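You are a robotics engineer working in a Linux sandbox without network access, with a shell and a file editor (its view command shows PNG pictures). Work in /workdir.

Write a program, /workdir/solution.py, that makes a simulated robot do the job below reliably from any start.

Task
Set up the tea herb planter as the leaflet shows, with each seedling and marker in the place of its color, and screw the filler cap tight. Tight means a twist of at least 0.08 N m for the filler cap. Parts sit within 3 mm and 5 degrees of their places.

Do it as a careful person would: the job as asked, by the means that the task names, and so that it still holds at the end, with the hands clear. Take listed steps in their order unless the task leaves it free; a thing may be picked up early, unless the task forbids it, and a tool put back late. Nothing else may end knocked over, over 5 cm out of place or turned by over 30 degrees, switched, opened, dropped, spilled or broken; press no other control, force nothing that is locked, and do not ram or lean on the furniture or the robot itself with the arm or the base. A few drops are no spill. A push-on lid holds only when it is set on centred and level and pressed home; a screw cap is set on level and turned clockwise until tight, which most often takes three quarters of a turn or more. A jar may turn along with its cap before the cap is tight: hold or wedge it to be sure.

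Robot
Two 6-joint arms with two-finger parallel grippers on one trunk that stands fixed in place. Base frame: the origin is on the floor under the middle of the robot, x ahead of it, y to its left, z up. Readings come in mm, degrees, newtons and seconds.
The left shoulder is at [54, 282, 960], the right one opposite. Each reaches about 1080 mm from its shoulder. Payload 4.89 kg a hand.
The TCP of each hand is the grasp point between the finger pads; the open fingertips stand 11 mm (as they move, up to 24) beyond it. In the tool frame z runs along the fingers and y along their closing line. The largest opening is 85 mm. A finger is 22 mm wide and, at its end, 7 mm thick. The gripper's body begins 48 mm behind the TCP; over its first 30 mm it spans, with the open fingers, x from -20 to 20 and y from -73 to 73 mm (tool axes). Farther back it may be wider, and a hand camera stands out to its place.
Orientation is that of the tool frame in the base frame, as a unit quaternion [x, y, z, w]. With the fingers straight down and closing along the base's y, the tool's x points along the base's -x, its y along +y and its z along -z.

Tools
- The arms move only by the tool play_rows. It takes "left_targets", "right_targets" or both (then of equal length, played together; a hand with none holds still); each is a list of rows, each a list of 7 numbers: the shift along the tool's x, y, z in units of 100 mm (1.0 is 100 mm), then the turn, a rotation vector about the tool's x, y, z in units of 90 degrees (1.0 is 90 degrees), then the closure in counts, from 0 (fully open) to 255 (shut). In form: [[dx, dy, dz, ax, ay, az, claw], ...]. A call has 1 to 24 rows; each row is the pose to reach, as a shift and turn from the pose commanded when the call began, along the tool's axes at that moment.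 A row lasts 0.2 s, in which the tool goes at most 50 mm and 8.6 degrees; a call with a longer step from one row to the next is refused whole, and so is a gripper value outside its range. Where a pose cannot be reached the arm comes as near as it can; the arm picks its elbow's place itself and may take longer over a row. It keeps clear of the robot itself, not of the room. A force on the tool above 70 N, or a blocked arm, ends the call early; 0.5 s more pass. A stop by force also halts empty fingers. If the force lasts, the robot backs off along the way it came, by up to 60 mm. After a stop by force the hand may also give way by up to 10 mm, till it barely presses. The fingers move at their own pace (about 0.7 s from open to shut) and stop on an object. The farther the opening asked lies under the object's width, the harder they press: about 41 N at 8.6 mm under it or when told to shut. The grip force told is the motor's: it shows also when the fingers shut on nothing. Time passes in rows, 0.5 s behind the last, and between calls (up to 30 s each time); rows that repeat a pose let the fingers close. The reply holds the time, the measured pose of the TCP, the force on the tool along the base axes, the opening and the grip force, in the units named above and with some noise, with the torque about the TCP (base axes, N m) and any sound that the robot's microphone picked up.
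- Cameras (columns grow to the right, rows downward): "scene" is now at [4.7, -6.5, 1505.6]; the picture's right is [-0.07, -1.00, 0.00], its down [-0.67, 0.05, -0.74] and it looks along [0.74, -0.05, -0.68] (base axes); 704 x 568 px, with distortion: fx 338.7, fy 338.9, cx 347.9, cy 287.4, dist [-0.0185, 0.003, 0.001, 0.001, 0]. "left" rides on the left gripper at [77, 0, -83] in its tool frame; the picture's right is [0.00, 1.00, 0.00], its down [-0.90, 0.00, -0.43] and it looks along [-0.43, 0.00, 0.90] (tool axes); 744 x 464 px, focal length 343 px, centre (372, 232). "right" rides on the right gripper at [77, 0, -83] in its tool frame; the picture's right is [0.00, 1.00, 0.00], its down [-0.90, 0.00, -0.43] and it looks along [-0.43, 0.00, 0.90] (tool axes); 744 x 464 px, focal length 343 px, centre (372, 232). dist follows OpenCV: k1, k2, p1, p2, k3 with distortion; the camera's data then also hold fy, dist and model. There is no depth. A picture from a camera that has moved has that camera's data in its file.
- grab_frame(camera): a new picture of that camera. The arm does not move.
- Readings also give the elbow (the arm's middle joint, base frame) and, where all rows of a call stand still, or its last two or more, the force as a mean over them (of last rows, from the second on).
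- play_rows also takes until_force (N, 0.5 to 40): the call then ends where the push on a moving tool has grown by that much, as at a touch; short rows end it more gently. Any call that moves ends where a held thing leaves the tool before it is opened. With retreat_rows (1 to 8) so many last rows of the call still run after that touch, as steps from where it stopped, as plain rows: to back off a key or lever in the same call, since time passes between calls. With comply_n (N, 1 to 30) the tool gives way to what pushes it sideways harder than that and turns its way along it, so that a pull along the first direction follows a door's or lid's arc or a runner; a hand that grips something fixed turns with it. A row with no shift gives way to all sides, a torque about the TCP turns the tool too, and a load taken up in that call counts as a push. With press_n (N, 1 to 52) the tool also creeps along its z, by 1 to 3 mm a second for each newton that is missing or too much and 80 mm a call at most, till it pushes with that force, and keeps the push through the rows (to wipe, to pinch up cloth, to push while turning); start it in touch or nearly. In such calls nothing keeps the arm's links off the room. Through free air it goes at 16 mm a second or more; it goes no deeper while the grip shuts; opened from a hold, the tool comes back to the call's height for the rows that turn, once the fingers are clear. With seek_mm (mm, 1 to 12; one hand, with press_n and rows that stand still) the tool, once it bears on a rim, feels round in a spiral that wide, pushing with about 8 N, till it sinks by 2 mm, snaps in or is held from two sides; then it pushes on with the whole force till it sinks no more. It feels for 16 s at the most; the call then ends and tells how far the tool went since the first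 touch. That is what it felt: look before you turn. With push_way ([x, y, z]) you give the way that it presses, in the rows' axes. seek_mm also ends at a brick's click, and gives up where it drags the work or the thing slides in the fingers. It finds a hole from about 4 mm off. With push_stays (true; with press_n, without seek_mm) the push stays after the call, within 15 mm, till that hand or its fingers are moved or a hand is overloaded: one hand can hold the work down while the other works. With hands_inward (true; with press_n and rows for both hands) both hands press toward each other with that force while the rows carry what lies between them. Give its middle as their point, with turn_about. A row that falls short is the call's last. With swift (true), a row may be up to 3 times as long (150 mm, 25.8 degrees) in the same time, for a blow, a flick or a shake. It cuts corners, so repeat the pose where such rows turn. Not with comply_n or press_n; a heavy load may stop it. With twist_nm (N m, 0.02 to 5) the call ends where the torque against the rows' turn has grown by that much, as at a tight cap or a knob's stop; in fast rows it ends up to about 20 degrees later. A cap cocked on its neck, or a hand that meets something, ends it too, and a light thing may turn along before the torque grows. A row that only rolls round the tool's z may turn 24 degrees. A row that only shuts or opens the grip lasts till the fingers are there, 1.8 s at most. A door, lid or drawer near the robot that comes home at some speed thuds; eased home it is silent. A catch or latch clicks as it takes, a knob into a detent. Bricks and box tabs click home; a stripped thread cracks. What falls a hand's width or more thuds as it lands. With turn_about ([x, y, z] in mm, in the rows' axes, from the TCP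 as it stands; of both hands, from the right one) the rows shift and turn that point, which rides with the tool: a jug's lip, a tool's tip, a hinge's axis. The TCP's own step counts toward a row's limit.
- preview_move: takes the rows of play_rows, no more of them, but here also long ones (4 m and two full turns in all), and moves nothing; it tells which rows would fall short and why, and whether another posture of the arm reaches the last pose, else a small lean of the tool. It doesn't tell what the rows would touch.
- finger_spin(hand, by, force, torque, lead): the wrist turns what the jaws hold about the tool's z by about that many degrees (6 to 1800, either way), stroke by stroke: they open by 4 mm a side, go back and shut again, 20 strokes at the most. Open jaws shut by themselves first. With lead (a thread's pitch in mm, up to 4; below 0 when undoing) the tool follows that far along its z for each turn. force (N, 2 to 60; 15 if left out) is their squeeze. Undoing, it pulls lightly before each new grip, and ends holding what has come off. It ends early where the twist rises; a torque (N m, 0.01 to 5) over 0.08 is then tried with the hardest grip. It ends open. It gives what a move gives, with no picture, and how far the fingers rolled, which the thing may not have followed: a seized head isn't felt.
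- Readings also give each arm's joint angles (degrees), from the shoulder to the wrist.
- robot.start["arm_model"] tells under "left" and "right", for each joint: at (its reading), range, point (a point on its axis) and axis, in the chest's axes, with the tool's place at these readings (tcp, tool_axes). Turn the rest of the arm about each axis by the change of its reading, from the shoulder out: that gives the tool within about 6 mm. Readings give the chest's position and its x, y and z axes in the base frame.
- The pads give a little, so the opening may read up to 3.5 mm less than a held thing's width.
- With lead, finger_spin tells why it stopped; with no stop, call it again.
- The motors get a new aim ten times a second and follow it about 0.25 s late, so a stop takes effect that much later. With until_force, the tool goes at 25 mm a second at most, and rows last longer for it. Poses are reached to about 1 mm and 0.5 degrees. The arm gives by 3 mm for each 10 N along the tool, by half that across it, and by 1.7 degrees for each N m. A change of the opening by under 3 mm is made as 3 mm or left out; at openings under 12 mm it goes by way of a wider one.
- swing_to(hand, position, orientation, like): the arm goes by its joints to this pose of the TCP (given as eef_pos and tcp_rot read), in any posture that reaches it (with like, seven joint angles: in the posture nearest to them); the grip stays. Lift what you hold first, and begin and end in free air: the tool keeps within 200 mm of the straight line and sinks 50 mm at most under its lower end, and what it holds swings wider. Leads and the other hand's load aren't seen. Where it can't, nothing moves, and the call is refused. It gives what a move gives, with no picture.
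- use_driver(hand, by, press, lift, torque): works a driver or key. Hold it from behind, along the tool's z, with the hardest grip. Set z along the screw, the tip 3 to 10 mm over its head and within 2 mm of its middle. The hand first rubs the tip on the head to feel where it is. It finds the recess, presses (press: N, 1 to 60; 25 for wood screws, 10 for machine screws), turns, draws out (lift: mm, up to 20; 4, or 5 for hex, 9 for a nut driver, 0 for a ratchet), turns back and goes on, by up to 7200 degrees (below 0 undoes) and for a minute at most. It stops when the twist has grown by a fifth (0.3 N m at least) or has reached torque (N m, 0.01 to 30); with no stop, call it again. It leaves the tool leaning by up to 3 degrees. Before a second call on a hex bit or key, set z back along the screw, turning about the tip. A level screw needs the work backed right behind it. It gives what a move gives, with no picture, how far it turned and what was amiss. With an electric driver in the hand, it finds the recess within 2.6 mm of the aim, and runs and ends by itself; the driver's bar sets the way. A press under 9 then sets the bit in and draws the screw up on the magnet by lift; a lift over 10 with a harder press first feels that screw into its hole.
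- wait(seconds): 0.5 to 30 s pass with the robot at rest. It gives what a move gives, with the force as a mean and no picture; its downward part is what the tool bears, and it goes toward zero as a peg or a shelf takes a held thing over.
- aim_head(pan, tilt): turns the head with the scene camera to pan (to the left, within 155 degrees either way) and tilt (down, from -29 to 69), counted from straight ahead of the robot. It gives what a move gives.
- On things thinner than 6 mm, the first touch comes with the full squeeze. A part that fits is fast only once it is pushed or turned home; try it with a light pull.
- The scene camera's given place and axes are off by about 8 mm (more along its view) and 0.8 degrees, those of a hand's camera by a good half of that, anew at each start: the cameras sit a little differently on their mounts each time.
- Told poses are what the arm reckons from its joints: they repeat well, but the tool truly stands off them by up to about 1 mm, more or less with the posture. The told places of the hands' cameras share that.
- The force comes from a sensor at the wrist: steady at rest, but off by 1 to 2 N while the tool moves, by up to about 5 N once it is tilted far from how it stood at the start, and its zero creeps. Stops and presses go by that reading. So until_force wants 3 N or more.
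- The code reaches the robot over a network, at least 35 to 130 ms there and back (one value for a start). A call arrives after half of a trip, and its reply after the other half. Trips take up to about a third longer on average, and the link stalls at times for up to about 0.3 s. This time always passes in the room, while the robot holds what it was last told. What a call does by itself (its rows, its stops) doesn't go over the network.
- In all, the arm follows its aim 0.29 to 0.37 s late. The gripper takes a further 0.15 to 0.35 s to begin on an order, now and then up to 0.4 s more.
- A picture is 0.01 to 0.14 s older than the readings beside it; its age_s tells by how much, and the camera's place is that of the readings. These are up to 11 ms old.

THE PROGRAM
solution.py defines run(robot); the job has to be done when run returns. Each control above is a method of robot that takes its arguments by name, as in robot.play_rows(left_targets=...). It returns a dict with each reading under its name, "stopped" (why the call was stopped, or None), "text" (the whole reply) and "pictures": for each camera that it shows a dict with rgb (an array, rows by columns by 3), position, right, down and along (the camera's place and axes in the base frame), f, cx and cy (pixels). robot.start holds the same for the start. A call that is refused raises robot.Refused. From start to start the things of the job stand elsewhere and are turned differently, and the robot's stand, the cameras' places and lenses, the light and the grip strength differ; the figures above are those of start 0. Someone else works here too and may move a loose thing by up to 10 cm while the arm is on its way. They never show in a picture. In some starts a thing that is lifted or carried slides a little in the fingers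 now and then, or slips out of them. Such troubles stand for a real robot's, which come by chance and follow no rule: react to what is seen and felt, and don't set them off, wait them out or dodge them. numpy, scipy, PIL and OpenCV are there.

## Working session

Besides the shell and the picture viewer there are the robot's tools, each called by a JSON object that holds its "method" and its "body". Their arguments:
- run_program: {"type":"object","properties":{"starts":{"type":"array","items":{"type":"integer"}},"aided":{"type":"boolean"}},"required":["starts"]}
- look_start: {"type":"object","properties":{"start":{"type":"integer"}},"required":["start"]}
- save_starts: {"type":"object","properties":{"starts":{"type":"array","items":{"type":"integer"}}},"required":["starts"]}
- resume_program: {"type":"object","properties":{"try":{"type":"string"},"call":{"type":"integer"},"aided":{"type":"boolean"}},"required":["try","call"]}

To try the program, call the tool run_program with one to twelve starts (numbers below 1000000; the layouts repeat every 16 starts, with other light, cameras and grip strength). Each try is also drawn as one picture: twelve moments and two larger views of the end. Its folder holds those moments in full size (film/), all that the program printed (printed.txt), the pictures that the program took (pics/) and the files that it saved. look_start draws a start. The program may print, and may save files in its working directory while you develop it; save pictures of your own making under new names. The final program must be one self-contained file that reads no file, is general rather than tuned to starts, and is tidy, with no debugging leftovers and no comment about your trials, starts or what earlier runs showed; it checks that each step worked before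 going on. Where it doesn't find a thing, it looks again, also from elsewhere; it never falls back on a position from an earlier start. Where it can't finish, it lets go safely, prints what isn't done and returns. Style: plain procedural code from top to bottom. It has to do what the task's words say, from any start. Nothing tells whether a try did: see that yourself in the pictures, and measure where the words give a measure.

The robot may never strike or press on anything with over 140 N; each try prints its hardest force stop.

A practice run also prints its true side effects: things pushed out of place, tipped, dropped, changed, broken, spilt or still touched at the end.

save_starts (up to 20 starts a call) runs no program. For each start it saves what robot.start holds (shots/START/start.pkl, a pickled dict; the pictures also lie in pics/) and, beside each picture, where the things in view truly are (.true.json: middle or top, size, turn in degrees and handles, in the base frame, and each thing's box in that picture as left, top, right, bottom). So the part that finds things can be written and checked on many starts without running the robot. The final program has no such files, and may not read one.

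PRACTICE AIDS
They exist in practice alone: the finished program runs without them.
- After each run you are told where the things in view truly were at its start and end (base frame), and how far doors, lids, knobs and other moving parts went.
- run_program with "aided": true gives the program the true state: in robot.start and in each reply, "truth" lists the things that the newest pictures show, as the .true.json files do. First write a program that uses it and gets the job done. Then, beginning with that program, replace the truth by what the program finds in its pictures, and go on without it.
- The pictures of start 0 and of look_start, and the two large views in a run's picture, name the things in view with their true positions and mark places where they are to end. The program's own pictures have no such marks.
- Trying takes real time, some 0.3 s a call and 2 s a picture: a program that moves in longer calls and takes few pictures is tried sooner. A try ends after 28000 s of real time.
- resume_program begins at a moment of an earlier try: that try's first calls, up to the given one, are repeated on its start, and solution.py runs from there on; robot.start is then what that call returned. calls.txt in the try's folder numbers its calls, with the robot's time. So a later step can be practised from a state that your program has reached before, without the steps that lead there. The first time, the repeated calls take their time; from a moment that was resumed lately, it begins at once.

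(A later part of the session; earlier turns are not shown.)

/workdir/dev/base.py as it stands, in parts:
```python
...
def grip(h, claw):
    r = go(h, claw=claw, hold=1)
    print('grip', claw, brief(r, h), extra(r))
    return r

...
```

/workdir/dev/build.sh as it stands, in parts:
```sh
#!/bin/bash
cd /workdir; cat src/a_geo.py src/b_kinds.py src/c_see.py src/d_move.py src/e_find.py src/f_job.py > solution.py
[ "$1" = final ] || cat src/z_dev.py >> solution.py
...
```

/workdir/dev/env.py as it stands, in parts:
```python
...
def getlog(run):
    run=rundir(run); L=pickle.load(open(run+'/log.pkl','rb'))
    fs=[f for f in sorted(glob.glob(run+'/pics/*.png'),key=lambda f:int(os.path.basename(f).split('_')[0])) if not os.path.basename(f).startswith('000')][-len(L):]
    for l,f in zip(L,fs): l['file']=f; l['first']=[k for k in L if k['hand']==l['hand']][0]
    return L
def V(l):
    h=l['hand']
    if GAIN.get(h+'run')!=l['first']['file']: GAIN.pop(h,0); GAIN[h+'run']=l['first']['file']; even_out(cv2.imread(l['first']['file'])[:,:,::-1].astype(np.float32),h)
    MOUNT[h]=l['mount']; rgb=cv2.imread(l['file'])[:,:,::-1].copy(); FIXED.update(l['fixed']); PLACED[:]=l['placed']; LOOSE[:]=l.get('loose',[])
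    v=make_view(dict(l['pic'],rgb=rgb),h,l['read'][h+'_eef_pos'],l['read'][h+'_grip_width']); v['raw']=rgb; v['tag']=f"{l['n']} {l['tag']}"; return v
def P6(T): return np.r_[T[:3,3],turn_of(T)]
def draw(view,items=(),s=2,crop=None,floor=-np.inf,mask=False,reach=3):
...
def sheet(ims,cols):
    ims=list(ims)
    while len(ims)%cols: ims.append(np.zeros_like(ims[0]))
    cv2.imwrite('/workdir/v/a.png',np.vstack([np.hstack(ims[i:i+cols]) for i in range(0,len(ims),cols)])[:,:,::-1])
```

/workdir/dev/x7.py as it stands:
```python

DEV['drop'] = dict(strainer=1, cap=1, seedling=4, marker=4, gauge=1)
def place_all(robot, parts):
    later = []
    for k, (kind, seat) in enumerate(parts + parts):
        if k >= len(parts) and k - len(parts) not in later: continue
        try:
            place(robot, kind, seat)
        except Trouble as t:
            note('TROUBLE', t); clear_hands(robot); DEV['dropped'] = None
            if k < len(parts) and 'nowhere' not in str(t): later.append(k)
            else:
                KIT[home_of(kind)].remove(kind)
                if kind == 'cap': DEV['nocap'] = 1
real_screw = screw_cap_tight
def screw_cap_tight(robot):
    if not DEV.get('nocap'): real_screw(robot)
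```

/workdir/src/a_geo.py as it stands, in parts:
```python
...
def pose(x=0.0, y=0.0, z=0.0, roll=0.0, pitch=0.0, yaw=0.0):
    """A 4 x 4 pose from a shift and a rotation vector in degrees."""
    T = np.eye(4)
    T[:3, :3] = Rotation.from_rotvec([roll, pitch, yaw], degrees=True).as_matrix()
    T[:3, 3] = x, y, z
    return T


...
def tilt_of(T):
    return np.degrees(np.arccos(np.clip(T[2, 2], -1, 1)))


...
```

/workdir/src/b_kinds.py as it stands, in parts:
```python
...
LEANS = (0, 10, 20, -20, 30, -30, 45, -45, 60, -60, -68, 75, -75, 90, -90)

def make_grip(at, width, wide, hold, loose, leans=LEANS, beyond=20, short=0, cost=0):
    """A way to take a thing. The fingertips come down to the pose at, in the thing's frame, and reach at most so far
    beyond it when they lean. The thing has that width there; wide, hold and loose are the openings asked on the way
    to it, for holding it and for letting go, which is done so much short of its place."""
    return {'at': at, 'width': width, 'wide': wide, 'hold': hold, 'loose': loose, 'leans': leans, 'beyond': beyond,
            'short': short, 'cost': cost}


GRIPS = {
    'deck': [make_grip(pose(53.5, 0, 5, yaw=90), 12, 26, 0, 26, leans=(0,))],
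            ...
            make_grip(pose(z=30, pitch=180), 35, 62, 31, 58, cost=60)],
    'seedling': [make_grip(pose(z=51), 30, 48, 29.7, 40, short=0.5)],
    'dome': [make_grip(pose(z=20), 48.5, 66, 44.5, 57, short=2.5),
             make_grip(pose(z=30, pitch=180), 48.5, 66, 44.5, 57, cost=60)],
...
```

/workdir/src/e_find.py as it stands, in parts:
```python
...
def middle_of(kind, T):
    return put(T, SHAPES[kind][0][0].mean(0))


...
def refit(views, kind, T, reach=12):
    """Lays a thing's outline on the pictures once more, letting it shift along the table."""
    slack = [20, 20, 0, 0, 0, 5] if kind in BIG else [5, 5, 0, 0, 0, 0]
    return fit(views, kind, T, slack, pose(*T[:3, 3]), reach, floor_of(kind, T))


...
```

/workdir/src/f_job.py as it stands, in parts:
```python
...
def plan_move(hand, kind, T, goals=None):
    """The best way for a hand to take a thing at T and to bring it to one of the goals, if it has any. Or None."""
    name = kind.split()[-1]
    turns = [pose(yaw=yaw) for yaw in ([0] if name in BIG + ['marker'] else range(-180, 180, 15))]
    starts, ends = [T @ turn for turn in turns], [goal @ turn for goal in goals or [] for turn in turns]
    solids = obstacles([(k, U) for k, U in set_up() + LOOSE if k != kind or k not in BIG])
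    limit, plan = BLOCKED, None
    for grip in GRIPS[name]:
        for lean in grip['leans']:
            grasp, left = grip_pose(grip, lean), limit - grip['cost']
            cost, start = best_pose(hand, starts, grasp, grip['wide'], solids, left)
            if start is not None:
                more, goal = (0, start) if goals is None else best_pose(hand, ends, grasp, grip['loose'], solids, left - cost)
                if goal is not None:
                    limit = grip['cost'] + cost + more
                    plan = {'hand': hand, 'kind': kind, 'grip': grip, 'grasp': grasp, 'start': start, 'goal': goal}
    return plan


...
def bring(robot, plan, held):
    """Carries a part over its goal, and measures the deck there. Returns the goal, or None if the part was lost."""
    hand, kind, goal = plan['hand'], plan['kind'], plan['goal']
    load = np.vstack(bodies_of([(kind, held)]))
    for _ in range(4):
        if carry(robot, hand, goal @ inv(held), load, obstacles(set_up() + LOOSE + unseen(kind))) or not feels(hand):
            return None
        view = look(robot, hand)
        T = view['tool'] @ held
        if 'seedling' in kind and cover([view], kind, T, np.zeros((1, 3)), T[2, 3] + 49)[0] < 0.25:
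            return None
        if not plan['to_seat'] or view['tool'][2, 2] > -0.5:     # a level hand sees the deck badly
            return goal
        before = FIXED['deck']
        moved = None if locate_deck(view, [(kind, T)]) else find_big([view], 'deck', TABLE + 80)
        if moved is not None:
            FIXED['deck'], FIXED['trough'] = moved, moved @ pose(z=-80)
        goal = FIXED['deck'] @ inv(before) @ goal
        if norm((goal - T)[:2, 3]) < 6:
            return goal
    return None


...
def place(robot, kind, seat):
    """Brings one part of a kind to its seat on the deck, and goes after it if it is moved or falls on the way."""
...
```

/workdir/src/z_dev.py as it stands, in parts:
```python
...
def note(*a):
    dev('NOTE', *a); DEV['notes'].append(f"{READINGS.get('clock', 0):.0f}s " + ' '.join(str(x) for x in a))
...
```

```bash
cd /workdir; python3 - <<'E'
p='src/b_kinds.py'; s=open(p).read()
old=s[s.index("def make_grip("):s.index("GRIPS = {")]
new='''def make_grip(at, width, wide, hold, loose, leans=LEANS, beyond=20, short=0, tilt=180, cost=0):
    """A way to take a thing that is tilted no more than that. The fingertips come down to the pose at, in the thing's
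    frame, and reach at most so far beyond it when they lean. The thing has that width there; wide, hold and loose are
    the openings asked on the way to it, for holding it and for letting go, which is done so much short of its place."""
    return {'at': at, 'width': width, 'wide': wide, 'hold': hold, 'loose': loose, 'leans': leans, 'beyond': beyond,
            'short': short, 'tilt': tilt, 'cost': cost}


'''
s=s.replace(old,new)
s=s.replace("""    'seedling': [make_grip(pose(z=51), 30, 48, 29.7, 40, short=0.5)],
""","""    'seedling': [make_grip(pose(z=51), 30, 48, 29.7, 40, short=0.5, tilt=40),
                 make_grip(pose(z=20), 27.5, 42, 26.8, 40, (60, 68, 75, 90, -60, -68, -75, -90), short=0.5, cost=60)],
""")
open(p,'w').write(s)
p='src/f_job.py'; s=open(p).read()
s=s.replace("""        for lean in grip['leans']:
            grasp, left""","""        for lean in grip['leans'] if tilt_of(T) <= grip['tilt'] else []:
            grasp, left""")
s=s.replace("np.zeros((1, 3)), T[2, 3] + 49)[0] < 0.25","np.zeros((1, 3)), middle_of(kind, T)[2] - 8)[0] < 0.25")
open(p,'w').write(s)
s=open('dev/x7.py').read()
s=s.replace("note('TROUBLE', t); clear_hands","note('TROUBLE', str(t)[:90])\n            if 'hand did not' in str(t): raise\n            clear_hands")
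open('dev/x7.py','w').write(s)
E
timeout 500 python3 dev/t27.py | cut -c1-250; dev/exp.sh dev/x7.py
```

```text
False green marker [ 760 -338  766   90  -47] NOWAY 3s
True yellow marker [ 919 -228  742   90  -66] r[114.   0.]>[740 115 742  90  90][-90.  -0.] l[ 90. -15.]>[701 -38 798   0 151][-0. 75.] 3s
False green seedling [ 850 -229  751   85 -111] NOWAY 22s
True cap [874  50 767 180  12] push l [11. 40.] l[-108.   30.]>[740 385 763  90 -90][ 90. -60.] l[90. 30.]>[740 380 740   0   0][ 45. -60.] l[ 0. 20.]>[ 802 -203  829    0   89][-24.  20.] 20s
True gauge [ 816 -391  770   86  160] push r [-54. -54.] r[-20.  18.]>[ 744 -209  758    0  138][-144.  -68.] 1s
True cap [ 883 -236  763   90  -30] r[-30.   0.]>[ 900 -135  763   90  -90][-90.   0.] r[90. 46.]>[ 900 -140  740    0    0][-75. -45.] r[15.  0.]>[ 777 -226  829    0  118][-5.  0.] 9s
False cap [990 121 740   0   0] NOWAY 9s
False yellow seedling [ 698 -339  751   85   56] NOWAY 18s
True red seedling [ 778 -199  830   85  171] r[-9. 25.]>[740 180 740   0   0][165. -60.] r[-0. 10.]>[ 780 -137  784    0  -75][ 6. 10.] 5s
```

{"method": "run_program", "body": {"starts": [32,35,36], "aided": true}}

```text
start 32: the program ran to its end; ended at 4297 s after 1746 calls; force stops 0; side effects: herb gauge on the floor; herb mint on the floor; picture: runs/043_start32/film.png
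truly, at the start (base frame, mm): planter trough middle [953.0, -47.0, 776.0], turned -91.0 degrees; planter deck middle [746.0, -75.0, 758.0], turned -89.0 degrees; filler strainer middle [765.0, 356.0, 760.0], turned -127.0 degrees; net pot middle [720.0, 181.0, 766.0], turned -98.0 degrees; net pot middle [706.0, 289.0, 766.0], turned -87.0 degrees; net pot middle [800.0, 172.0, 766.0], turned -100.0 degrees; net pot middle [790.0, 263.0, 766.0], turned -92.0 degrees; mint seedling middle [840.0, -329.0, 784.0], turned -95.0 degrees; chamomile seedling middle [728.0, -319.0, 784.0], turned -95.0 degrees; lavender seedling middle [895.0, -333.0, 784.0], turned -95.0 degrees; hibiscus seedling middle [784.0, -324.0, 784.0], turned -95.0 degrees; seedling dome middle [891.0, 197.0, 763.0], turned -98.0 degrees; seedling dome middle [891.0, 294.0, 763.0], turned -85.0 degrees; seedling dome middle [1013.0, 182.0, 763.0], turned -112.0 degrees; seedling dome middle [1034.0, 302.0, 763.0], turned -89.0 degrees; mint marker middle [779.0, -387.0, 767.0], turned -95.0 degrees
truly, at the end (base frame, mm): planter trough middle [764.0, -73.0, 776.0], turned -89.0 degrees; planter deck middle [764.0, -74.0, 822.0], turned -89.0 degrees; net pot middle [773.0, -74.0, 806.0], turned -128.0 degrees; net pot middle [770.0, 63.0, 806.0], turned -130.0 degrees; net pot middle [773.0, -143.0, 806.0], turned -114.0 degrees; net pot middle [771.0, -5.0, 806.0], turned -136.0 degrees; mint seedling middle [472.0, -138.0, 19.0], turned -96.0 degrees; chamomile seedling middle [772.0, -6.0, 823.0], turned 177.0 degrees; lavender seedling middle [772.0, -73.0, 823.0], turned -90.0 degrees; hibiscus seedling middle [774.0, -143.0, 823.0], turned 103.0 degrees; seedling dome middle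 [773.0, -143.0, 846.0], turned -134.0 degrees; seedling dome middle [772.0, -6.0, 846.0], turned -128.0 degrees; seedling dome middle [773.0, -74.0, 846.0], turned -133.0 degrees; seedling dome middle [770.0, 63.0, 846.0], turned -178.0 degrees; mint marker middle [742.0, -135.0, 836.0], turned -91.0 degrees; chamomile marker middle [825.0, -266.0, 742.0], turned -115.0 degrees
298s found yellow marker [838 -273 742 90 0]; 2298s push right [165. 0.] [-41. 0.]; 2353s found yellow marker [805 -256 746 94 -24]; 2353s TROUBLE there is no way to take the yellow marker where it is; 2398s DROP purple marker [721 -353 868]; 2416s found purple marker [750 -352 770 93 -80]; 2439s fell right [758.9, -393.7, 791.5]; 2444s not taken purple marker; 2461s found purple marker [749 -352 765 84 -83]; 2491s not taken purple marker; 2508s found purple marker [749 -352 769 90 -84]; 2535s fell right [754.5, -392.1, 792.6]; 2539s not taken purple marker; 2557s found purple marker [747 -350 769 91 -89]; 2583s fell right [747.8, -391.8, 791.6]; 2588s not taken purple marker; 2606s found purple marker [743 -350 769 91 -93]; 2636s fell right [741.9, -390.3, 892.5]; 2655s found purple marker [747 -356 770 93 -110]; 2683s fell right [733.5, -395.7, 792.3]; 2687s not taken purple marker; 2705s found purple marker [746 -353 769 92 -117]; 2732s fell right [727.3, -390.5, 791.9]; 2737s not taken purple marker; 2755s found purple marker [746 -351 769 92 -124]; 2786s fell right [716.3, -305.1, 902.6]; 2806s found purple marker [699 -298 769 91 -67]; 2905s stuck; 2950s found purple marker [699 -299 768 90 -66]; 2950s TROUBLE the purple marker does not get into its place; 2990s DROP red marker [799 -307 868]; 3010s found red marker [800 -253 742 68 -120]; 3010s TROUBLE there is no way to take the red marker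 where it is; 3049s DROP gauge [732 -225 868]; 3497s TROUBLE the gauge is nowhere to be seen; 3611s found green marker [741 -115 822 53 -90]; 3611s TROUBLE there is no way to take the green marker where it is; 3703s found yellow marker [805 -257 746 94 -23]; 3703s push right [90. 10.] [76. 0.]; 3768s found yellow marker [805 -257 747 95 -23]; 3768s push right [90. 10.] [76. 0.]; 3831s found yellow marker [805 -257 747 96 -23]; 3831s TROUBLE there is no way to take the yellow marker where it is; 3852s not taken purple marker; 3867s found purple marker [699 -299 768 90 -66]; 3896s fell right [715.9, -336.8, 792.3]; 3901s not taken purple marker; 3918s found purple marker [697 -300 769 92 -70]; 4018s stuck; 4022s fell right [702.7, -209.5, 882.0]; 4070s found purple marker [686 -192 822 90 -21]; 4070s push left [0. 10.] [20. -73.]; 4153s found purple marker [690 -219 822 90 -4]; 4203s does not sit purple marker; 4220s found purple marker [720 -75 798 0 0]; 4289s found red marker [800 -254 743 68 -118]; 4289s TROUBLE there is no way to take the red marker where it is

start 35: the program ran to its end; ended at 2636 s after 1196 calls; force stops 0; side effects: herb gauge on the floor; picture: runs/043_start35/film.png
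truly, at the start (base frame, mm): planter trough middle [952.0, -38.0, 776.0], turned -90.0 degrees; planter deck middle [778.0, -63.0, 758.0], turned -94.0 degrees; filler strainer middle [867.0, 387.0, 760.0], turned -97.0 degrees; net pot middle [733.0, 184.0, 766.0], turned -98.0 degrees; net pot middle [724.0, 284.0, 766.0], turned -93.0 degrees; net pot middle [822.0, 193.0, 766.0], turned -89.0 degrees; net pot middle [796.0, 277.0, 766.0], turned -92.0 degrees; mint seedling middle [858.0, -349.0, 784.0], turned -72.0 degrees; chamomile seedling middle [751.0, -383.0, 784.0], turned -72.0 degrees; lavender seedling middle [911.0, -332.0, 784.0], turned -72.0 degrees; hibiscus seedling middle [804.0, -366.0, 784.0], turned -72.0 degrees; seedling dome middle [897.0, 199.0, 763.0], turned -101.0 degrees; seedling dome middle [894.0, 295.0, 763.0], turned -83.0 degrees; seedling dome middle [1074.0, 179.0, 763.0], turned -108.0 degrees; seedling dome middle [1011.0, 261.0, 763.0], turned -86.0 degrees; mint marker middle [824.0, -426.0, 767.0], turned -72.0 degrees
truly, at the end (base frame, mm): planter trough middle [782.0, -62.0, 776.0], turned -93.0 degrees; planter deck middle [783.0, -61.0, 822.0], turned -93.0 degrees; net pot middle [787.0, -133.0, 806.0], turned -116.0 degrees; net pot middle [797.0, 75.0, 806.0], turned -50.0 degrees; net pot middle [791.0, -61.0, 806.0], turned -63.0 degrees; net pot middle [794.0, 6.0, 806.0], turned -50.0 degrees; mint seedling middle [775.0, -94.0, 835.0], turned -98.0 degrees; chamomile seedling middle [795.0, 5.0, 823.0], turned -80.0 degrees; lavender seedling middle [792.0, -59.0, 823.0], turned -78.0 degrees; hibiscus seedling middle [787.0, -132.0, 823.0], turned -76.0 degrees; seedling dome middle [787.0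, -134.0, 846.0], turned -138.0 degrees; seedling dome middle [788.0, -51.0, 852.0], turned -132.0 degrees; seedling dome middle [794.0, 6.0, 846.0], turned 159.0 degrees; seedling dome middle [797.0, 75.0, 846.0], turned -121.0 degrees; mint marker middle [745.0, 78.0, 820.0], turned -93.0 degrees; chamomile marker middle [742.0, 9.0, 820.0], turned -93.0 degrees
placed 16 cpu 317 157s DROP strainer [815 -170 857]; 200s found strainer [818 -146 832 80 47]; 200s push left [-30. 30.] [-73. 20.]; 668s TROUBLE the strainer is nowhere to be seen; 700s DROP cap [893 40 836]; 737s found cap [1025 31 740 0 0]; 1059s DROP green seedling [835 -107 868]; 1099s found green seedling [816 -98 831 83 -179]; 1099s TROUBLE there is no way to take the green seedling where it is; 1130s DROP yellow seedling [763 -384 848]; 1147s found yellow seedling [751 -384 744 0 0]; 1221s DROP purple seedling [923 -331 828]; 1238s found purple seedling [911 -333 744 0 0]; 1312s DROP red seedling [817 -366 825]; 1329s found red seedling [804 -367 743 0 0]; 1416s found green seedling [816 -98 830 83 180]; 1416s TROUBLE there is no way to take the green seedling where it is; 1631s DROP green marker [746 45 886]; 1648s found green marker [748 57 821 0 0]; 1719s DROP yellow marker [905 -347 778]; 1739s found yellow marker [904 -337 745 0 0]; 1815s DROP purple marker [762 -387 778]; 1834s found purple marker [740 -387 769 91 25]; 1855s fell right [776.2, -370.4, 792.2]; 1860s not taken purple marker; 1875s found purple marker [737 -385 769 90 33]; 1902s not taken purple marker; 1918s found purple marker [736 -386 769 90 29]; 1940s not taken purple marker; 1956s found purple marker [736 -388 769 90 25]; 2025s DROP red marker [850 -360 778]; 2046s found red marker [854 -365 764 0 0]; 2172s DROP gauge [753 -217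 835]; 2631s TROUBLE the gauge is nowhere to be seen

start 36: the program ran to its end; ended at 3454 s after 1429 calls; force stops 0; side effects: herb lavender marker on the floor; picture: runs/043_start36/film.png
truly, at the start (base frame, mm): planter trough middle [964.0, -69.0, 776.0], turned -101.0 degrees; planter deck middle [751.0, -72.0, 758.0], turned -85.0 degrees; filler strainer middle [799.0, 328.0, 760.0], turned -92.0 degrees; net pot middle [701.0, 175.0, 766.0], turned -85.0 degrees; net pot middle [716.0, 280.0, 766.0], turned -74.0 degrees; net pot middle [783.0, 176.0, 766.0], turned -57.0 degrees; net pot middle [831.0, 257.0, 766.0], turned -89.0 degrees; mint seedling middle [849.0, -341.0, 784.0], turned -100.0 degrees; chamomile seedling middle [738.0, -322.0, 784.0], turned -100.0 degrees; lavender seedling middle [904.0, -351.0, 784.0], turned -100.0 degrees; hibiscus seedling middle [794.0, -332.0, 784.0], turned -100.0 degrees; seedling dome middle [901.0, 199.0, 763.0], turned -96.0 degrees; seedling dome middle [905.0, 273.0, 763.0], turned -86.0 degrees; seedling dome middle [1006.0, 172.0, 763.0], turned -78.0 degrees; seedling dome middle [1030.0, 265.0, 763.0], turned -56.0 degrees; mint marker middle [783.0, -394.0, 767.0], turned -100.0 degrees
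truly, at the end (base frame, mm): planter trough middle [763.0, -71.0, 776.0], turned -86.0 degrees; planter deck middle [763.0, -71.0, 822.0], turned -86.0 degrees; filler strainer middle [927.0, -222.0, 755.0], turned -134.0 degrees; net pot middle [771.0, -72.0, 806.0], turned -111.0 degrees; net pot middle [760.0, 65.0, 806.0], turned -115.0 degrees; net pot middle [776.0, -142.0, 806.0], turned -52.0 degrees; net pot middle [766.0, -2.0, 806.0], turned -130.0 degrees; mint seedling middle [761.0, 63.0, 823.0], turned -93.0 degrees; chamomile seedling middle [766.0, -2.0, 823.0], turned -96.0 degrees; lavender seedling middle [772.0, -74.0, 823.0], turned -64.0 degrees; hibiscus seedling middle [828.0, -291.0, 754.0], turned -107.0 degrees; seedling dome middle [776.0, -142.0, 846.0], turned -149.0 degrees; seedling dome middle [765.0, -2.0, 846.0], turned -128.0 degrees; seedling dome middle [771.0, -73.0, 846.0], turned -102.0 degrees; seedling dome middle [760.0, 64.0, 846.0], turned -141.0 degrees; mint marker middle [728.0, -39.0, 822.0], turned -122.0 degrees
0.] [-29. 29.]; 371s found strainer [914 -83 752 80 133]; 371s TROUBLE there is no way to take the strainer where it is; 421s not taken strainer; 443s found strainer [914 -83 752 80 134]; 443s push right [-150. 0.] [11. 40.]; 504s found strainer [934 -69 752 80 112]; 504s push right [-135. -20.] [-36. 20.]; 554s found strainer [908 -72 752 80 112]; 554s TROUBLE there is no way to take the strainer where it is; 617s DROP cap [849 -36 854]; 660s found cap [914 -73 767 180 3]; 752s found cap [762 374 763 90 -151]; 824s found cap [740 381 740 0 0]; 1151s DROP green seedling [824 -166 868]; 1169s found green seedling [812 -163 820 0 0]; 1242s DROP yellow seedling [763 -202 835]; 1260s found yellow seedling [750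 -198 820 0 0]; 1332s DROP purple seedling [876 -263 808]; 1426s found purple seedling [863 -265 740 0 0]; 1494s DROP red seedling [801 -257 853]; 1540s found red seedling [799 -260 751 85 -18]; 1540s TROUBLE there is no way to take the red seedling where it is; 1572s not taken red seedling; 1589s found red seedling [799 -260 751 85 -18]; 1589s TROUBLE there is no way to take the red seedling where it is; 1813s DROP green marker [726 -17 883]; 1860s found green marker [711 -22 829 95 -34]; 1860s TROUBLE there is no way to take the green marker where it is; 1897s DROP yellow marker [890 -420 867]; 1914s found yellow marker [893 -414 746 0 0]; 1963s does not sit yellow marker; 2033s found yellow marker [717 -11 803 12 137]; 2075s does not sit yellow marker; 2139s found yellow marker [716 -12 802 8 115]; 2196s does not sit yellow marker; 2290s found yellow marker [713 -8 804 0 0]; 2331s does not sit yellow marker; 2345s found yellow marker [716 -6 802 0 0]; 2434s DROP purple marker [726 -106 868]; 2451s found purple marker [740 -91 826 90 -99]; 2451s TROUBLE there is no way to take the purple marker where it is; 2513s DROP red marker [741 -174 868]; 2791s TROUBLE the red marker is nowhere to be seen; 2818s DROP gauge [752 -248 868]; 2864s found gauge [780 -261 745 87 3]; 2920s does not sit gauge; 2938s found gauge [737 -210 759 0 0]; 3059s found green marker [711 -25 822 90 -32]; 3059s TROUBLE there is no way to take the green marker where it is; 3140s found purple marker [738 -89 822 90 -105]; 3140s push left [-0. 0.] [-0. -76.]; 3196s found purple marker [743 -157 822 90 -151]; 3196s push left [15. 0.] [-11. -40.]; 3285s found purple marker [742 -163 822 90 -156]; 3285s push left [-15. 0.] [-11. -40.]; 3450s TROUBLE the purple marker is nowhere to be seen
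```

```bash
cd /workdir; for r in 32 36; do cut -c1-1500 runs/043_start$r/printed.txt; done; python3 - <<'E'
exec(open('/workdir/dev/env.py').read())
ims=[]
for r,kind,k in (('043_start32','purple marker',3),('043_start35','purple marker',3),('043_start36','yellow marker',0)):
    L=getlog(r); tk=[l for l in L if l['tag']=='take:'+kind]
    for l in tk[1:1+k]:
        v=V(l); T=l['plan']['start']; ims.append(draw(v,[(kind,refit([v],kind,T,8)[0])],2,140)); print(r,l['n'],P6(T),[(t['centre'],t['tilt'],t['foot_top_z']) for t in l['truth'] if 'lavender marker' in t['name']])
L=getlog('043_start36')
for l in [l for l in L if l['tag']=='place:yellow marker'][:2]+[l for l in L if l['tag']=='place:gauge'][:1]:
    ims.append(draw(V(l),[(l['plan']['kind'],l['goal'])],2,140,820))
sheet(ims,5)
E
```

```text
placed 13 cpu 753 158s DROP strainer [799 -68 845]; 587s TROUBLE the strainer is nowhere to be seen; 620s DROP cap [917 252 803]; 639s found cap [895 250 763 90 -89]; 725s found cap [761 361 740 0 0]; 1047s DROP green seedling [804 -55 868]; 1290s TROUBLE the green seedling is nowhere to be seen; 1318s DROP yellow seedling [746 -283 826]; 1336s found yellow seedling [733 -276 740 0 0]; 1410s DROP purple seedling [834 -174 865]; 1427s found purple seedling [821 -171 818 0 0]; 1498s DROP red seedling [792 -212 868]; 1540s found red seedling [766 -199 830 85 166]; 1566s fell right [728.3, -178.6, 895.8]; 1612s found red seedling [759 -198 833 87 165]; 1710s found red seedling [741 181 740 0 0]; 1857s not taken dome; 1893s found dome [860 233 740 0 0]; 2004s DROP green marker [741 -129 886]; 2103s found green marker [744 -117 822 51 -90]; 2103s TROUBLE there is no way to take the green marker where it is; 2161s DROP yellow marker [833 -266 868]; 2211s found yellow marker [865 -275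 742 90 -1]; 2211s push right [-90. 0.] [-40. 11.]; 2298s found yellow marker [838 -273 742 90 0]; 2298s push right [165. 0.] [-41. 0.]; 2353s found yellow marker [805 -256 746 94 -24]; 2353s TROUBLE there is no way to take the yellow marker where it is; 2398s DROP purple marker [721 -353 868]; 2416s found purple marker [750 -352 770 93 -80]; 2439s fell right [758.9, -393.7, 791.5]; 2444s not taken purple marker; 2461s found purple marker [749 -352 765 84 -83]; 2491s not taken purple marker; 2508s found 
placed 14 cpu 603 161s DROP strainer [814 -121 854]; 201s found strainer [947 -186 752 80 146]; 201s push right [45. 10.] [-29. 29.]; 254s found strainer [920 -161 752 80 139]; 254s push right [165. 0.] [0. 76.]; 329s found strainer [939 -111 752 80 127]; 329s push right [60. 20.] [-29. 29.]; 371s found strainer [914 -83 752 80 133]; 371s TROUBLE there is no way to take the strainer where it is; 421s not taken strainer; 443s found strainer [914 -83 752 80 134]; 443s push right [-150. 0.] [11. 40.]; 504s found strainer [934 -69 752 80 112]; 504s push right [-135. -20.] [-36. 20.]; 554s found strainer [908 -72 752 80 112]; 554s TROUBLE there is no way to take the strainer where it is; 617s DROP cap [849 -36 854]; 660s found cap [914 -73 767 180 3]; 752s found cap [762 374 763 90 -151]; 824s found cap [740 381 740 0 0]; 1151s DROP green seedling [824 -166 868]; 1169s found green seedling [812 -163 820 0 0]; 1242s DROP yellow seedling [763 -202 835]; 1260s found yellow seedling [750 -198 820 0 0]; 1332s DROP purple seedling [876 -263 808]; 1426s found purple seedling [863 -265 740 0 0]; 1494s DROP red seedling [801 -257 853]; 1540s found red seedling [799 -260 751 85 -18]; 1540s TROUBLE there is no way to take the red seedling where it is; 1572s not taken red seedling; 1589s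 found red seedling [799 -260 751 85 -18]; 1589s TROUBLE there is no way to take the red seedling where it is; 1813s DROP green marker [726 -17 883]; 1860s found green marker [711 -22 829 95 -34]; 1860s TROUBL
043_start32 287 [ 750.5 -352.2  769.6   62.1   77.9  -63.1] []
043_start32 291 [ 749.  -352.2  764.6   71.1  -58.8   75. ] []
043_start32 295 [ 749.  -351.6  768.6   74.9  -65.1   71.8] []
043_start35 225 [ 739.7 -387.3  769.2 -114.   -24.4 -112.2] []
043_start35 229 [ 736.7 -384.7  768.6  -27.2   87.1   24.1] []
043_start35 233 [ 736.5 -386.   768.7 -111.4  -29.3 -111.7] []
```

View /workdir/v/a.png

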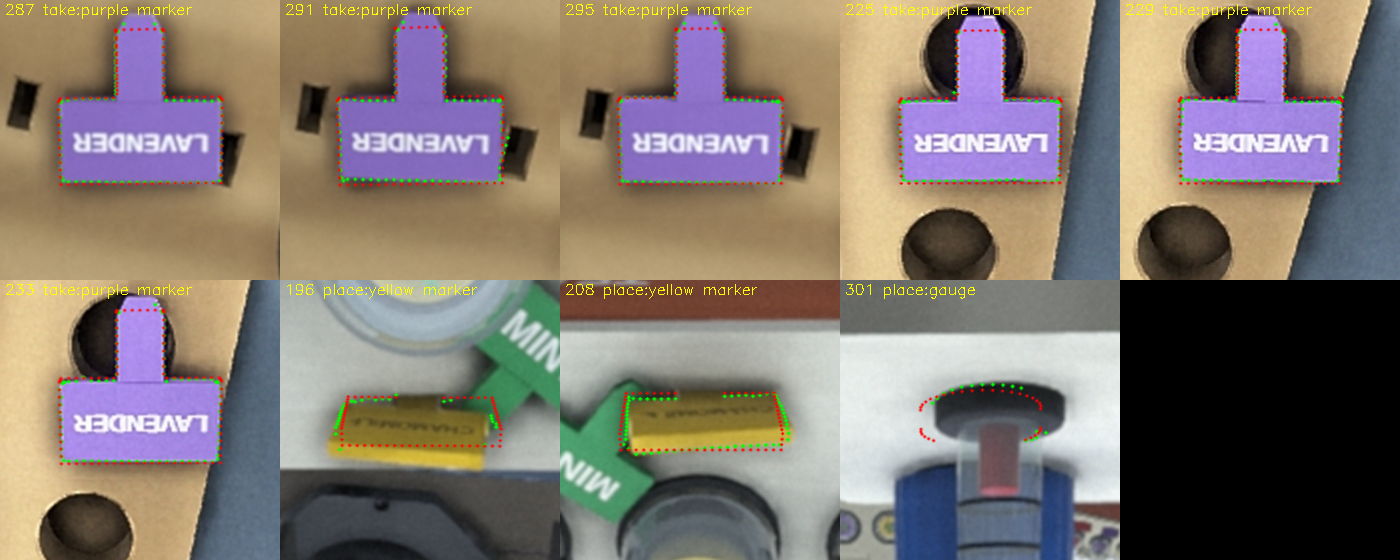

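```bash
cd /workdir; ls; cat dev/build.sh; wc -l src/*
```

```text
dev
pics
runs
shots
solution.py
src
src_v1
src_v2a
src_v3
start0
v
#!/bin/bash
cd /workdir; cat src/a_geo.py src/b_kinds.py src/c_see.py src/d_move.py src/e_find.py src/f_job.py > solution.py
[ "$1" = final ] || cat src/z_dev.py >> solution.py
python3 -c "import ast;ast.parse(open('solution.py').read())" && wc -l solution.py; python3 -m pyflakes solution.py 2>/dev/null
   86 src/a_geo.py
  107 src/b_kinds.py
  225 src/c_see.py
  216 src/d_move.py
  295 src/e_find.py
  446 src/f_job.py
   84 src/z_dev.py
 1459 total
```

```bash
cd /workdir; cat src/a_geo.py src/b_kinds.py
```

```text
from functools import lru_cache
from itertools import product

import cv2
import numpy as np
from numpy.linalg import inv, norm
from scipy.ndimage import gaussian_filter
from scipy.optimize import least_squares
from scipy.spatial import ConvexHull
from scipy.spatial.transform import Rotation


# ---------------------------------------------------------------- poses and shapes

def pose(x=0.0, y=0.0, z=0.0, roll=0.0, pitch=0.0, yaw=0.0):
    """A 4 x 4 pose from a shift and a rotation vector in degrees."""
    T = np.eye(4)
    T[:3, :3] = Rotation.from_rotvec([roll, pitch, yaw], degrees=True).as_matrix()
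    T[:3, 3] = x, y, z
    return T


def put(T, points):
    return np.asarray(points, float) @ T[:3, :3].T + T[:3, 3]


def turn_of(T):
    return Rotation.from_matrix(T[:3, :3]).as_rotvec(degrees=True)


def yaw_of(T):
    return np.degrees(np.arctan2(T[1, 0], T[0, 0]))


def tilt_of(T):
    return np.degrees(np.arccos(np.clip(T[2, 2], -1, 1)))


def at_height(T, z):
    return pose(z=z - T[2, 3]) @ T


def wrap(angle):
    return (angle + 180) % 360 - 180


def fingers_down(yaw, lean=0.0):
    """The tool pointing down; with a positive lean the fingers point toward the yaw."""
    return pose(yaw=yaw) @ pose(pitch=180 - lean)


def lathe(*profile, at=(0, 0)):
    """Points on a round body, from its (radius, height) corners."""
    rings = [profile[0]]
    for a, b in zip(profile, profile[1:]):
        rings += list(np.linspace(a, b, int(abs(b[1] - a[1]) // 5) + 2)[1:])
    a = np.linspace(0, 2 * np.pi, 40, endpoint=False)
    return np.vstack([np.c_[at[0] + r * np.cos(a), at[1] + r * np.sin(a), 0 * a + z] for r, z in rings])


def block(xs, ys, zs, step=4.0, faces=False):
    """Points along the edges of a box, or all over its faces, from its ranges."""
    axes = [np.linspace(a, b, int(np.ceil((b - a) / step)) + 1) for a, b in (xs, ys, zs)]
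    grid = np.stack(np.meshgrid(*axes), -1).reshape(-1, 3)
    return grid[((grid == grid.min(0)) | (grid == grid.max(0))).sum(1) >= (1 if faces else 2)]


def solid(bottom, top, radius=0.0, half=(0, 0), at=(0, 0)):
    """A box that is widened all round by a radius; with a radius alone it is a cylinder."""
    return np.array(at, float), np.array(half, float), radius, bottom, top


def skin(shape):
    """Points round a solid."""
    at, half, radius, bottom, top = shape
    points = lathe((1, bottom), (1, top))[::2]
    points[:, :2] = at + np.clip(3 * half.max() * points[:, :2], -half, half) + radius * points[:, :2]
    return points


def away_from(shape, points):
    """The shortest steps from a solid to points in its frame; zero for those inside of it."""
    at, half, radius, bottom, top = shape
    flat = points[..., :2] - np.clip(points[..., :2], at - half, at + half)
    flat *= np.maximum(1 - radius / (norm(flat, axis=-1, keepdims=True) + 1e-9), 0)
    return np.concatenate([flat, points[..., 2:] - np.clip(points[..., 2:], bottom, top)], -1)


# ---------------------------------------------------------------- the kit, in mm

TABLE = 740.0
HERBS = ['green', 'yellow', 'purple', 'red']     # the leaflet's order, from the left
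ROWS = [136.7, 67.8, -1.0, -69.9]                # their places along the deck
NECK = (24.0, -138.0)
GAUGE_HOLE = (-37.0, -138.0)

# Ranges of brightness, red over green and blue over green, as logarithms, once the table's colour is evened out.
TABLE_RGB = np.array([105.0, 124.0, 143.0])
COLOURS = {
    'white': [(0.35, 2), (-0.05, 0.07), (-0.09, 0.04)],
    'orange': [(-1.3, 0.3), (0.32, 0.75), (-0.45, -0.1)],
    'wood': [(-0.6, 0.4), (0.11, 0.24), (-0.38, -0.2)],
    'black': [(-3, -0.6), (-0.09, 0.03), (-0.02, 0.1)],
    'slate': [(-1.6, -0.35), (-0.07, 0.13), (-0.12, 0.08)],
    'grey': [(-0.75, 0.2), (-0.06, -0.025), (0.035, 0.07)],
    'clear': [(0.08, 0.5), (-0.12, -0.05), (0.01, 0.07)],
    'blue': [(-1.2, 0.3), (-0.7, -0.03), (0.25, 0.65)],
    'green': [(-1.0, 0.3), (-0.85, -0.38), (-0.5, -0.25)],
    'yellow': [(-0.9, 0.5), (0.0, 0.26), (-1.3, -0.56)],
    'purple': [(-0.9, 0.4), (0.12, 0.32), (0.3, 0.68)],
    'red': [(-0.9, 0.2), (0.6, 1.15), (-0.15, 0.18)],
    'soil': [(-1.8, -0.3), (0.08, 0.24), (-0.18, -0.05)],
}
TINT = np.array([145.0, 157.0, 160.0])      # of the domes
NEUTRAL = {'black', 'slate', 'grey', 'clear'}      # colours that may be taken for one another

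DECK_RIM = np.array([p for p in block((-65, 65), (-180, 180), (0, 0))
                     if (abs(p[0]) < 58 or abs(p[1]) < 173) and (p[0] < 60 or abs(p[1]) > 45)])

# A shape is a list of convex pieces: (points, colour or None for glass, whether it is a hole).
SHAPES = {
    'deck': [(DECK_RIM, 'white', False), (lathe((7.6, 0), at=GAUGE_HOLE)[::2], 'white', True)]
            + [(lathe((20.8, 0), at=(8, y)), 'white', True) for y in ROWS]
            + [(block((-47, -41), (y - 6.6, y + 6.6), (0, 0), 1.5), 'white', True) for y in ROWS],
    'trough': [(np.array([p for p in block((-65, 65), (-180, 180), (2, 71)) if abs(p[0]) < 58 or abs(p[1]) < 173]),
                'orange', False)],
    'rack': [(block((-115, 115), (-85, 85), (0, 23)), 'wood', False)],
    'pot': [(lathe((27, 40), (27, 42.5)), 'black', False),
            (lathe((15.5, 0), (19.7, 40), (20.5, 53)), 'black', False)],
    'dome': [(lathe((24.5, 0), (24.5, 38), (17.8, 47)), 'clear', False)],
    'cap': [(lathe((22.6, 0), (22.6, 27)), 'blue', False)],
    'strainer': [(lathe((16.5, 28), (16.5, 30)), 'grey', False), (lathe((11.7, 0), (13, 28)), 'grey', False)],
    'gauge': [(lathe((10.3, 62), (10.3, 65.5)), 'slate', False),
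              (lathe((7.5, 0), (7.5, 62)), 'slate', False), (lathe((7, 65.5), (7, 105)), None, False)],
}
for herb in HERBS:
    SHAPES[herb + ' seedling'] = [(lathe((15.4, 51), (15.4, 62.3)), herb, False),
                                  (lathe((11, 0), (14.8, 51)), 'soil', False)]
    SHAPES[herb + ' marker'] = [(block((-2.5, 2.5), (-21, 21), (22, 44), 2.0), herb, False),
                                (block((-2.5, 2.5), (-6, 6), (4, 22), 2.0), herb, False)]

# The room that each thing takes up.
SOLIDS = {
    'table': [solid(-100, 0, half=(2000, 2000))],
    'deck': [solid(-16, 0, 8, (57, 172)), solid(0, 20, half=(6, 35), at=(53.5, 0)), solid(0, 12, 18.7, at=NECK)],
    'trough': [solid(0, 72, 8, (57, 172))],
    'rack': [solid(0, 23, half=(115, 85))],
    'pot': [solid(0, 53, 20.5), solid(40, 42.5, 27)],
    'dome': [solid(0, 47, 25)],
    'cap': [solid(0, 27, 23)],
    'strainer': [solid(0, 40, 13), solid(28, 30, 16.5)],
    'gauge': [solid(0, 105, 7), solid(61.5, 65, 11)],
}
for herb in HERBS:
    SOLIDS[herb + ' seedling'] = [solid(0, 78, 13), solid(35, 63, 15.5)]
    SOLIDS[herb + ' marker'] = [solid(0, 22, half=(2.5, 6)), solid(22, 44, half=(2.5, 21))]

# The tilts at which a part lies still on a level top.
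RESTS = {'pot': (0, 74, 180), 'dome': (0, 90, 180), 'cap': (0, 90, 180), 'strainer': (0, 80), 'seedling': (0, 85),
         'marker': (90,), 'gauge': (86,)}


LEANS = (0, 10, 20, -20, 30, -30, 45, -45, 60, -60, -68, 75, -75, 90, -90)


def make_grip(at, width, wide, hold, loose, leans=LEANS, beyond=20, short=0, tilt=180, cost=0):
    """A way to take a thing that is tilted no more than that. The fingertips come down to the pose at, in the thing's
    frame, and reach at most so far beyond it when they lean. The thing has that width there; wide, hold and loose are
    the openings asked on the way to it, for holding it and for letting go, which is done so much short of its place."""
    return {'at': at, 'width': width, 'wide': wide, 'hold': hold, 'loose': loose, 'leans': leans, 'beyond': beyond,
            'short': short, 'tilt': tilt, 'cost': cost}


GRIPS = {
    'deck': [make_grip(pose(53.5, 0, 5, yaw=90), 12, 26, 0, 26, leans=(0,))],
    'trough': [make_grip(pose(-63, 150, 56, yaw=-90), 4, 30, 0, 24, leans=(0, 10, 20, 30, 40)),
               make_grip(pose(-35, 178, 58), 4, 26, 0, 20, leans=(10, 20, 30, 40), cost=60)],
    'strainer': [make_grip(pose(z=22), 33, 50, 30, 43, short=7)],
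    'cap': [make_grip(pose(z=11), 45, 62, 42, 56, short=1.5),
            make_grip(pose(z=19, pitch=180), 45, 62, 42, 56, cost=60)],
    'pot': [make_grip(pose(z=44), 39, 58, 36, 50, short=1.2),
            make_grip(pose(z=30, pitch=180), 35, 62, 31, 58, cost=60)],
    'seedling': [make_grip(pose(z=51), 30, 48, 29.7, 40, short=0.5, tilt=40),
                 make_grip(pose(z=20), 27.5, 42, 26.8, 40, (60, 68, 75, 90, -60, -68, -75, -90), short=0.5, cost=60)],
    'dome': [make_grip(pose(z=20), 48.5, 66, 44.5, 57, short=2.5),
             make_grip(pose(z=30, pitch=180), 48.5, 66, 44.5, 57, cost=60)],
    'marker': [make_grip(pose(z=33, yaw=yaw), 5, 24, 0, 14) for yaw in (90, -90)]
              + [make_grip(pose(z=28, yaw=yaw), 42, 54, 39, 49, cost=60) for yaw in (0, 180)]
              + [make_grip(pose(z=24, yaw=yaw), 42, 54, 39, 49, (90, 75, -90, -75), 1.2, cost=90) for yaw in (0, 180)],
    'gauge': [make_grip(pose(z=70), 14, 32, 10, 24),
              make_grip(pose(z=68), 14, 32, 10, 24, (45, 60, 75, 90, -45, -60, -75, -90), 7, cost=60)],
}
PUSH = make_grip(pose(z=2), 0, 0, 0, 0, leans=(0, 10, 20, -20, 30, 45))
```

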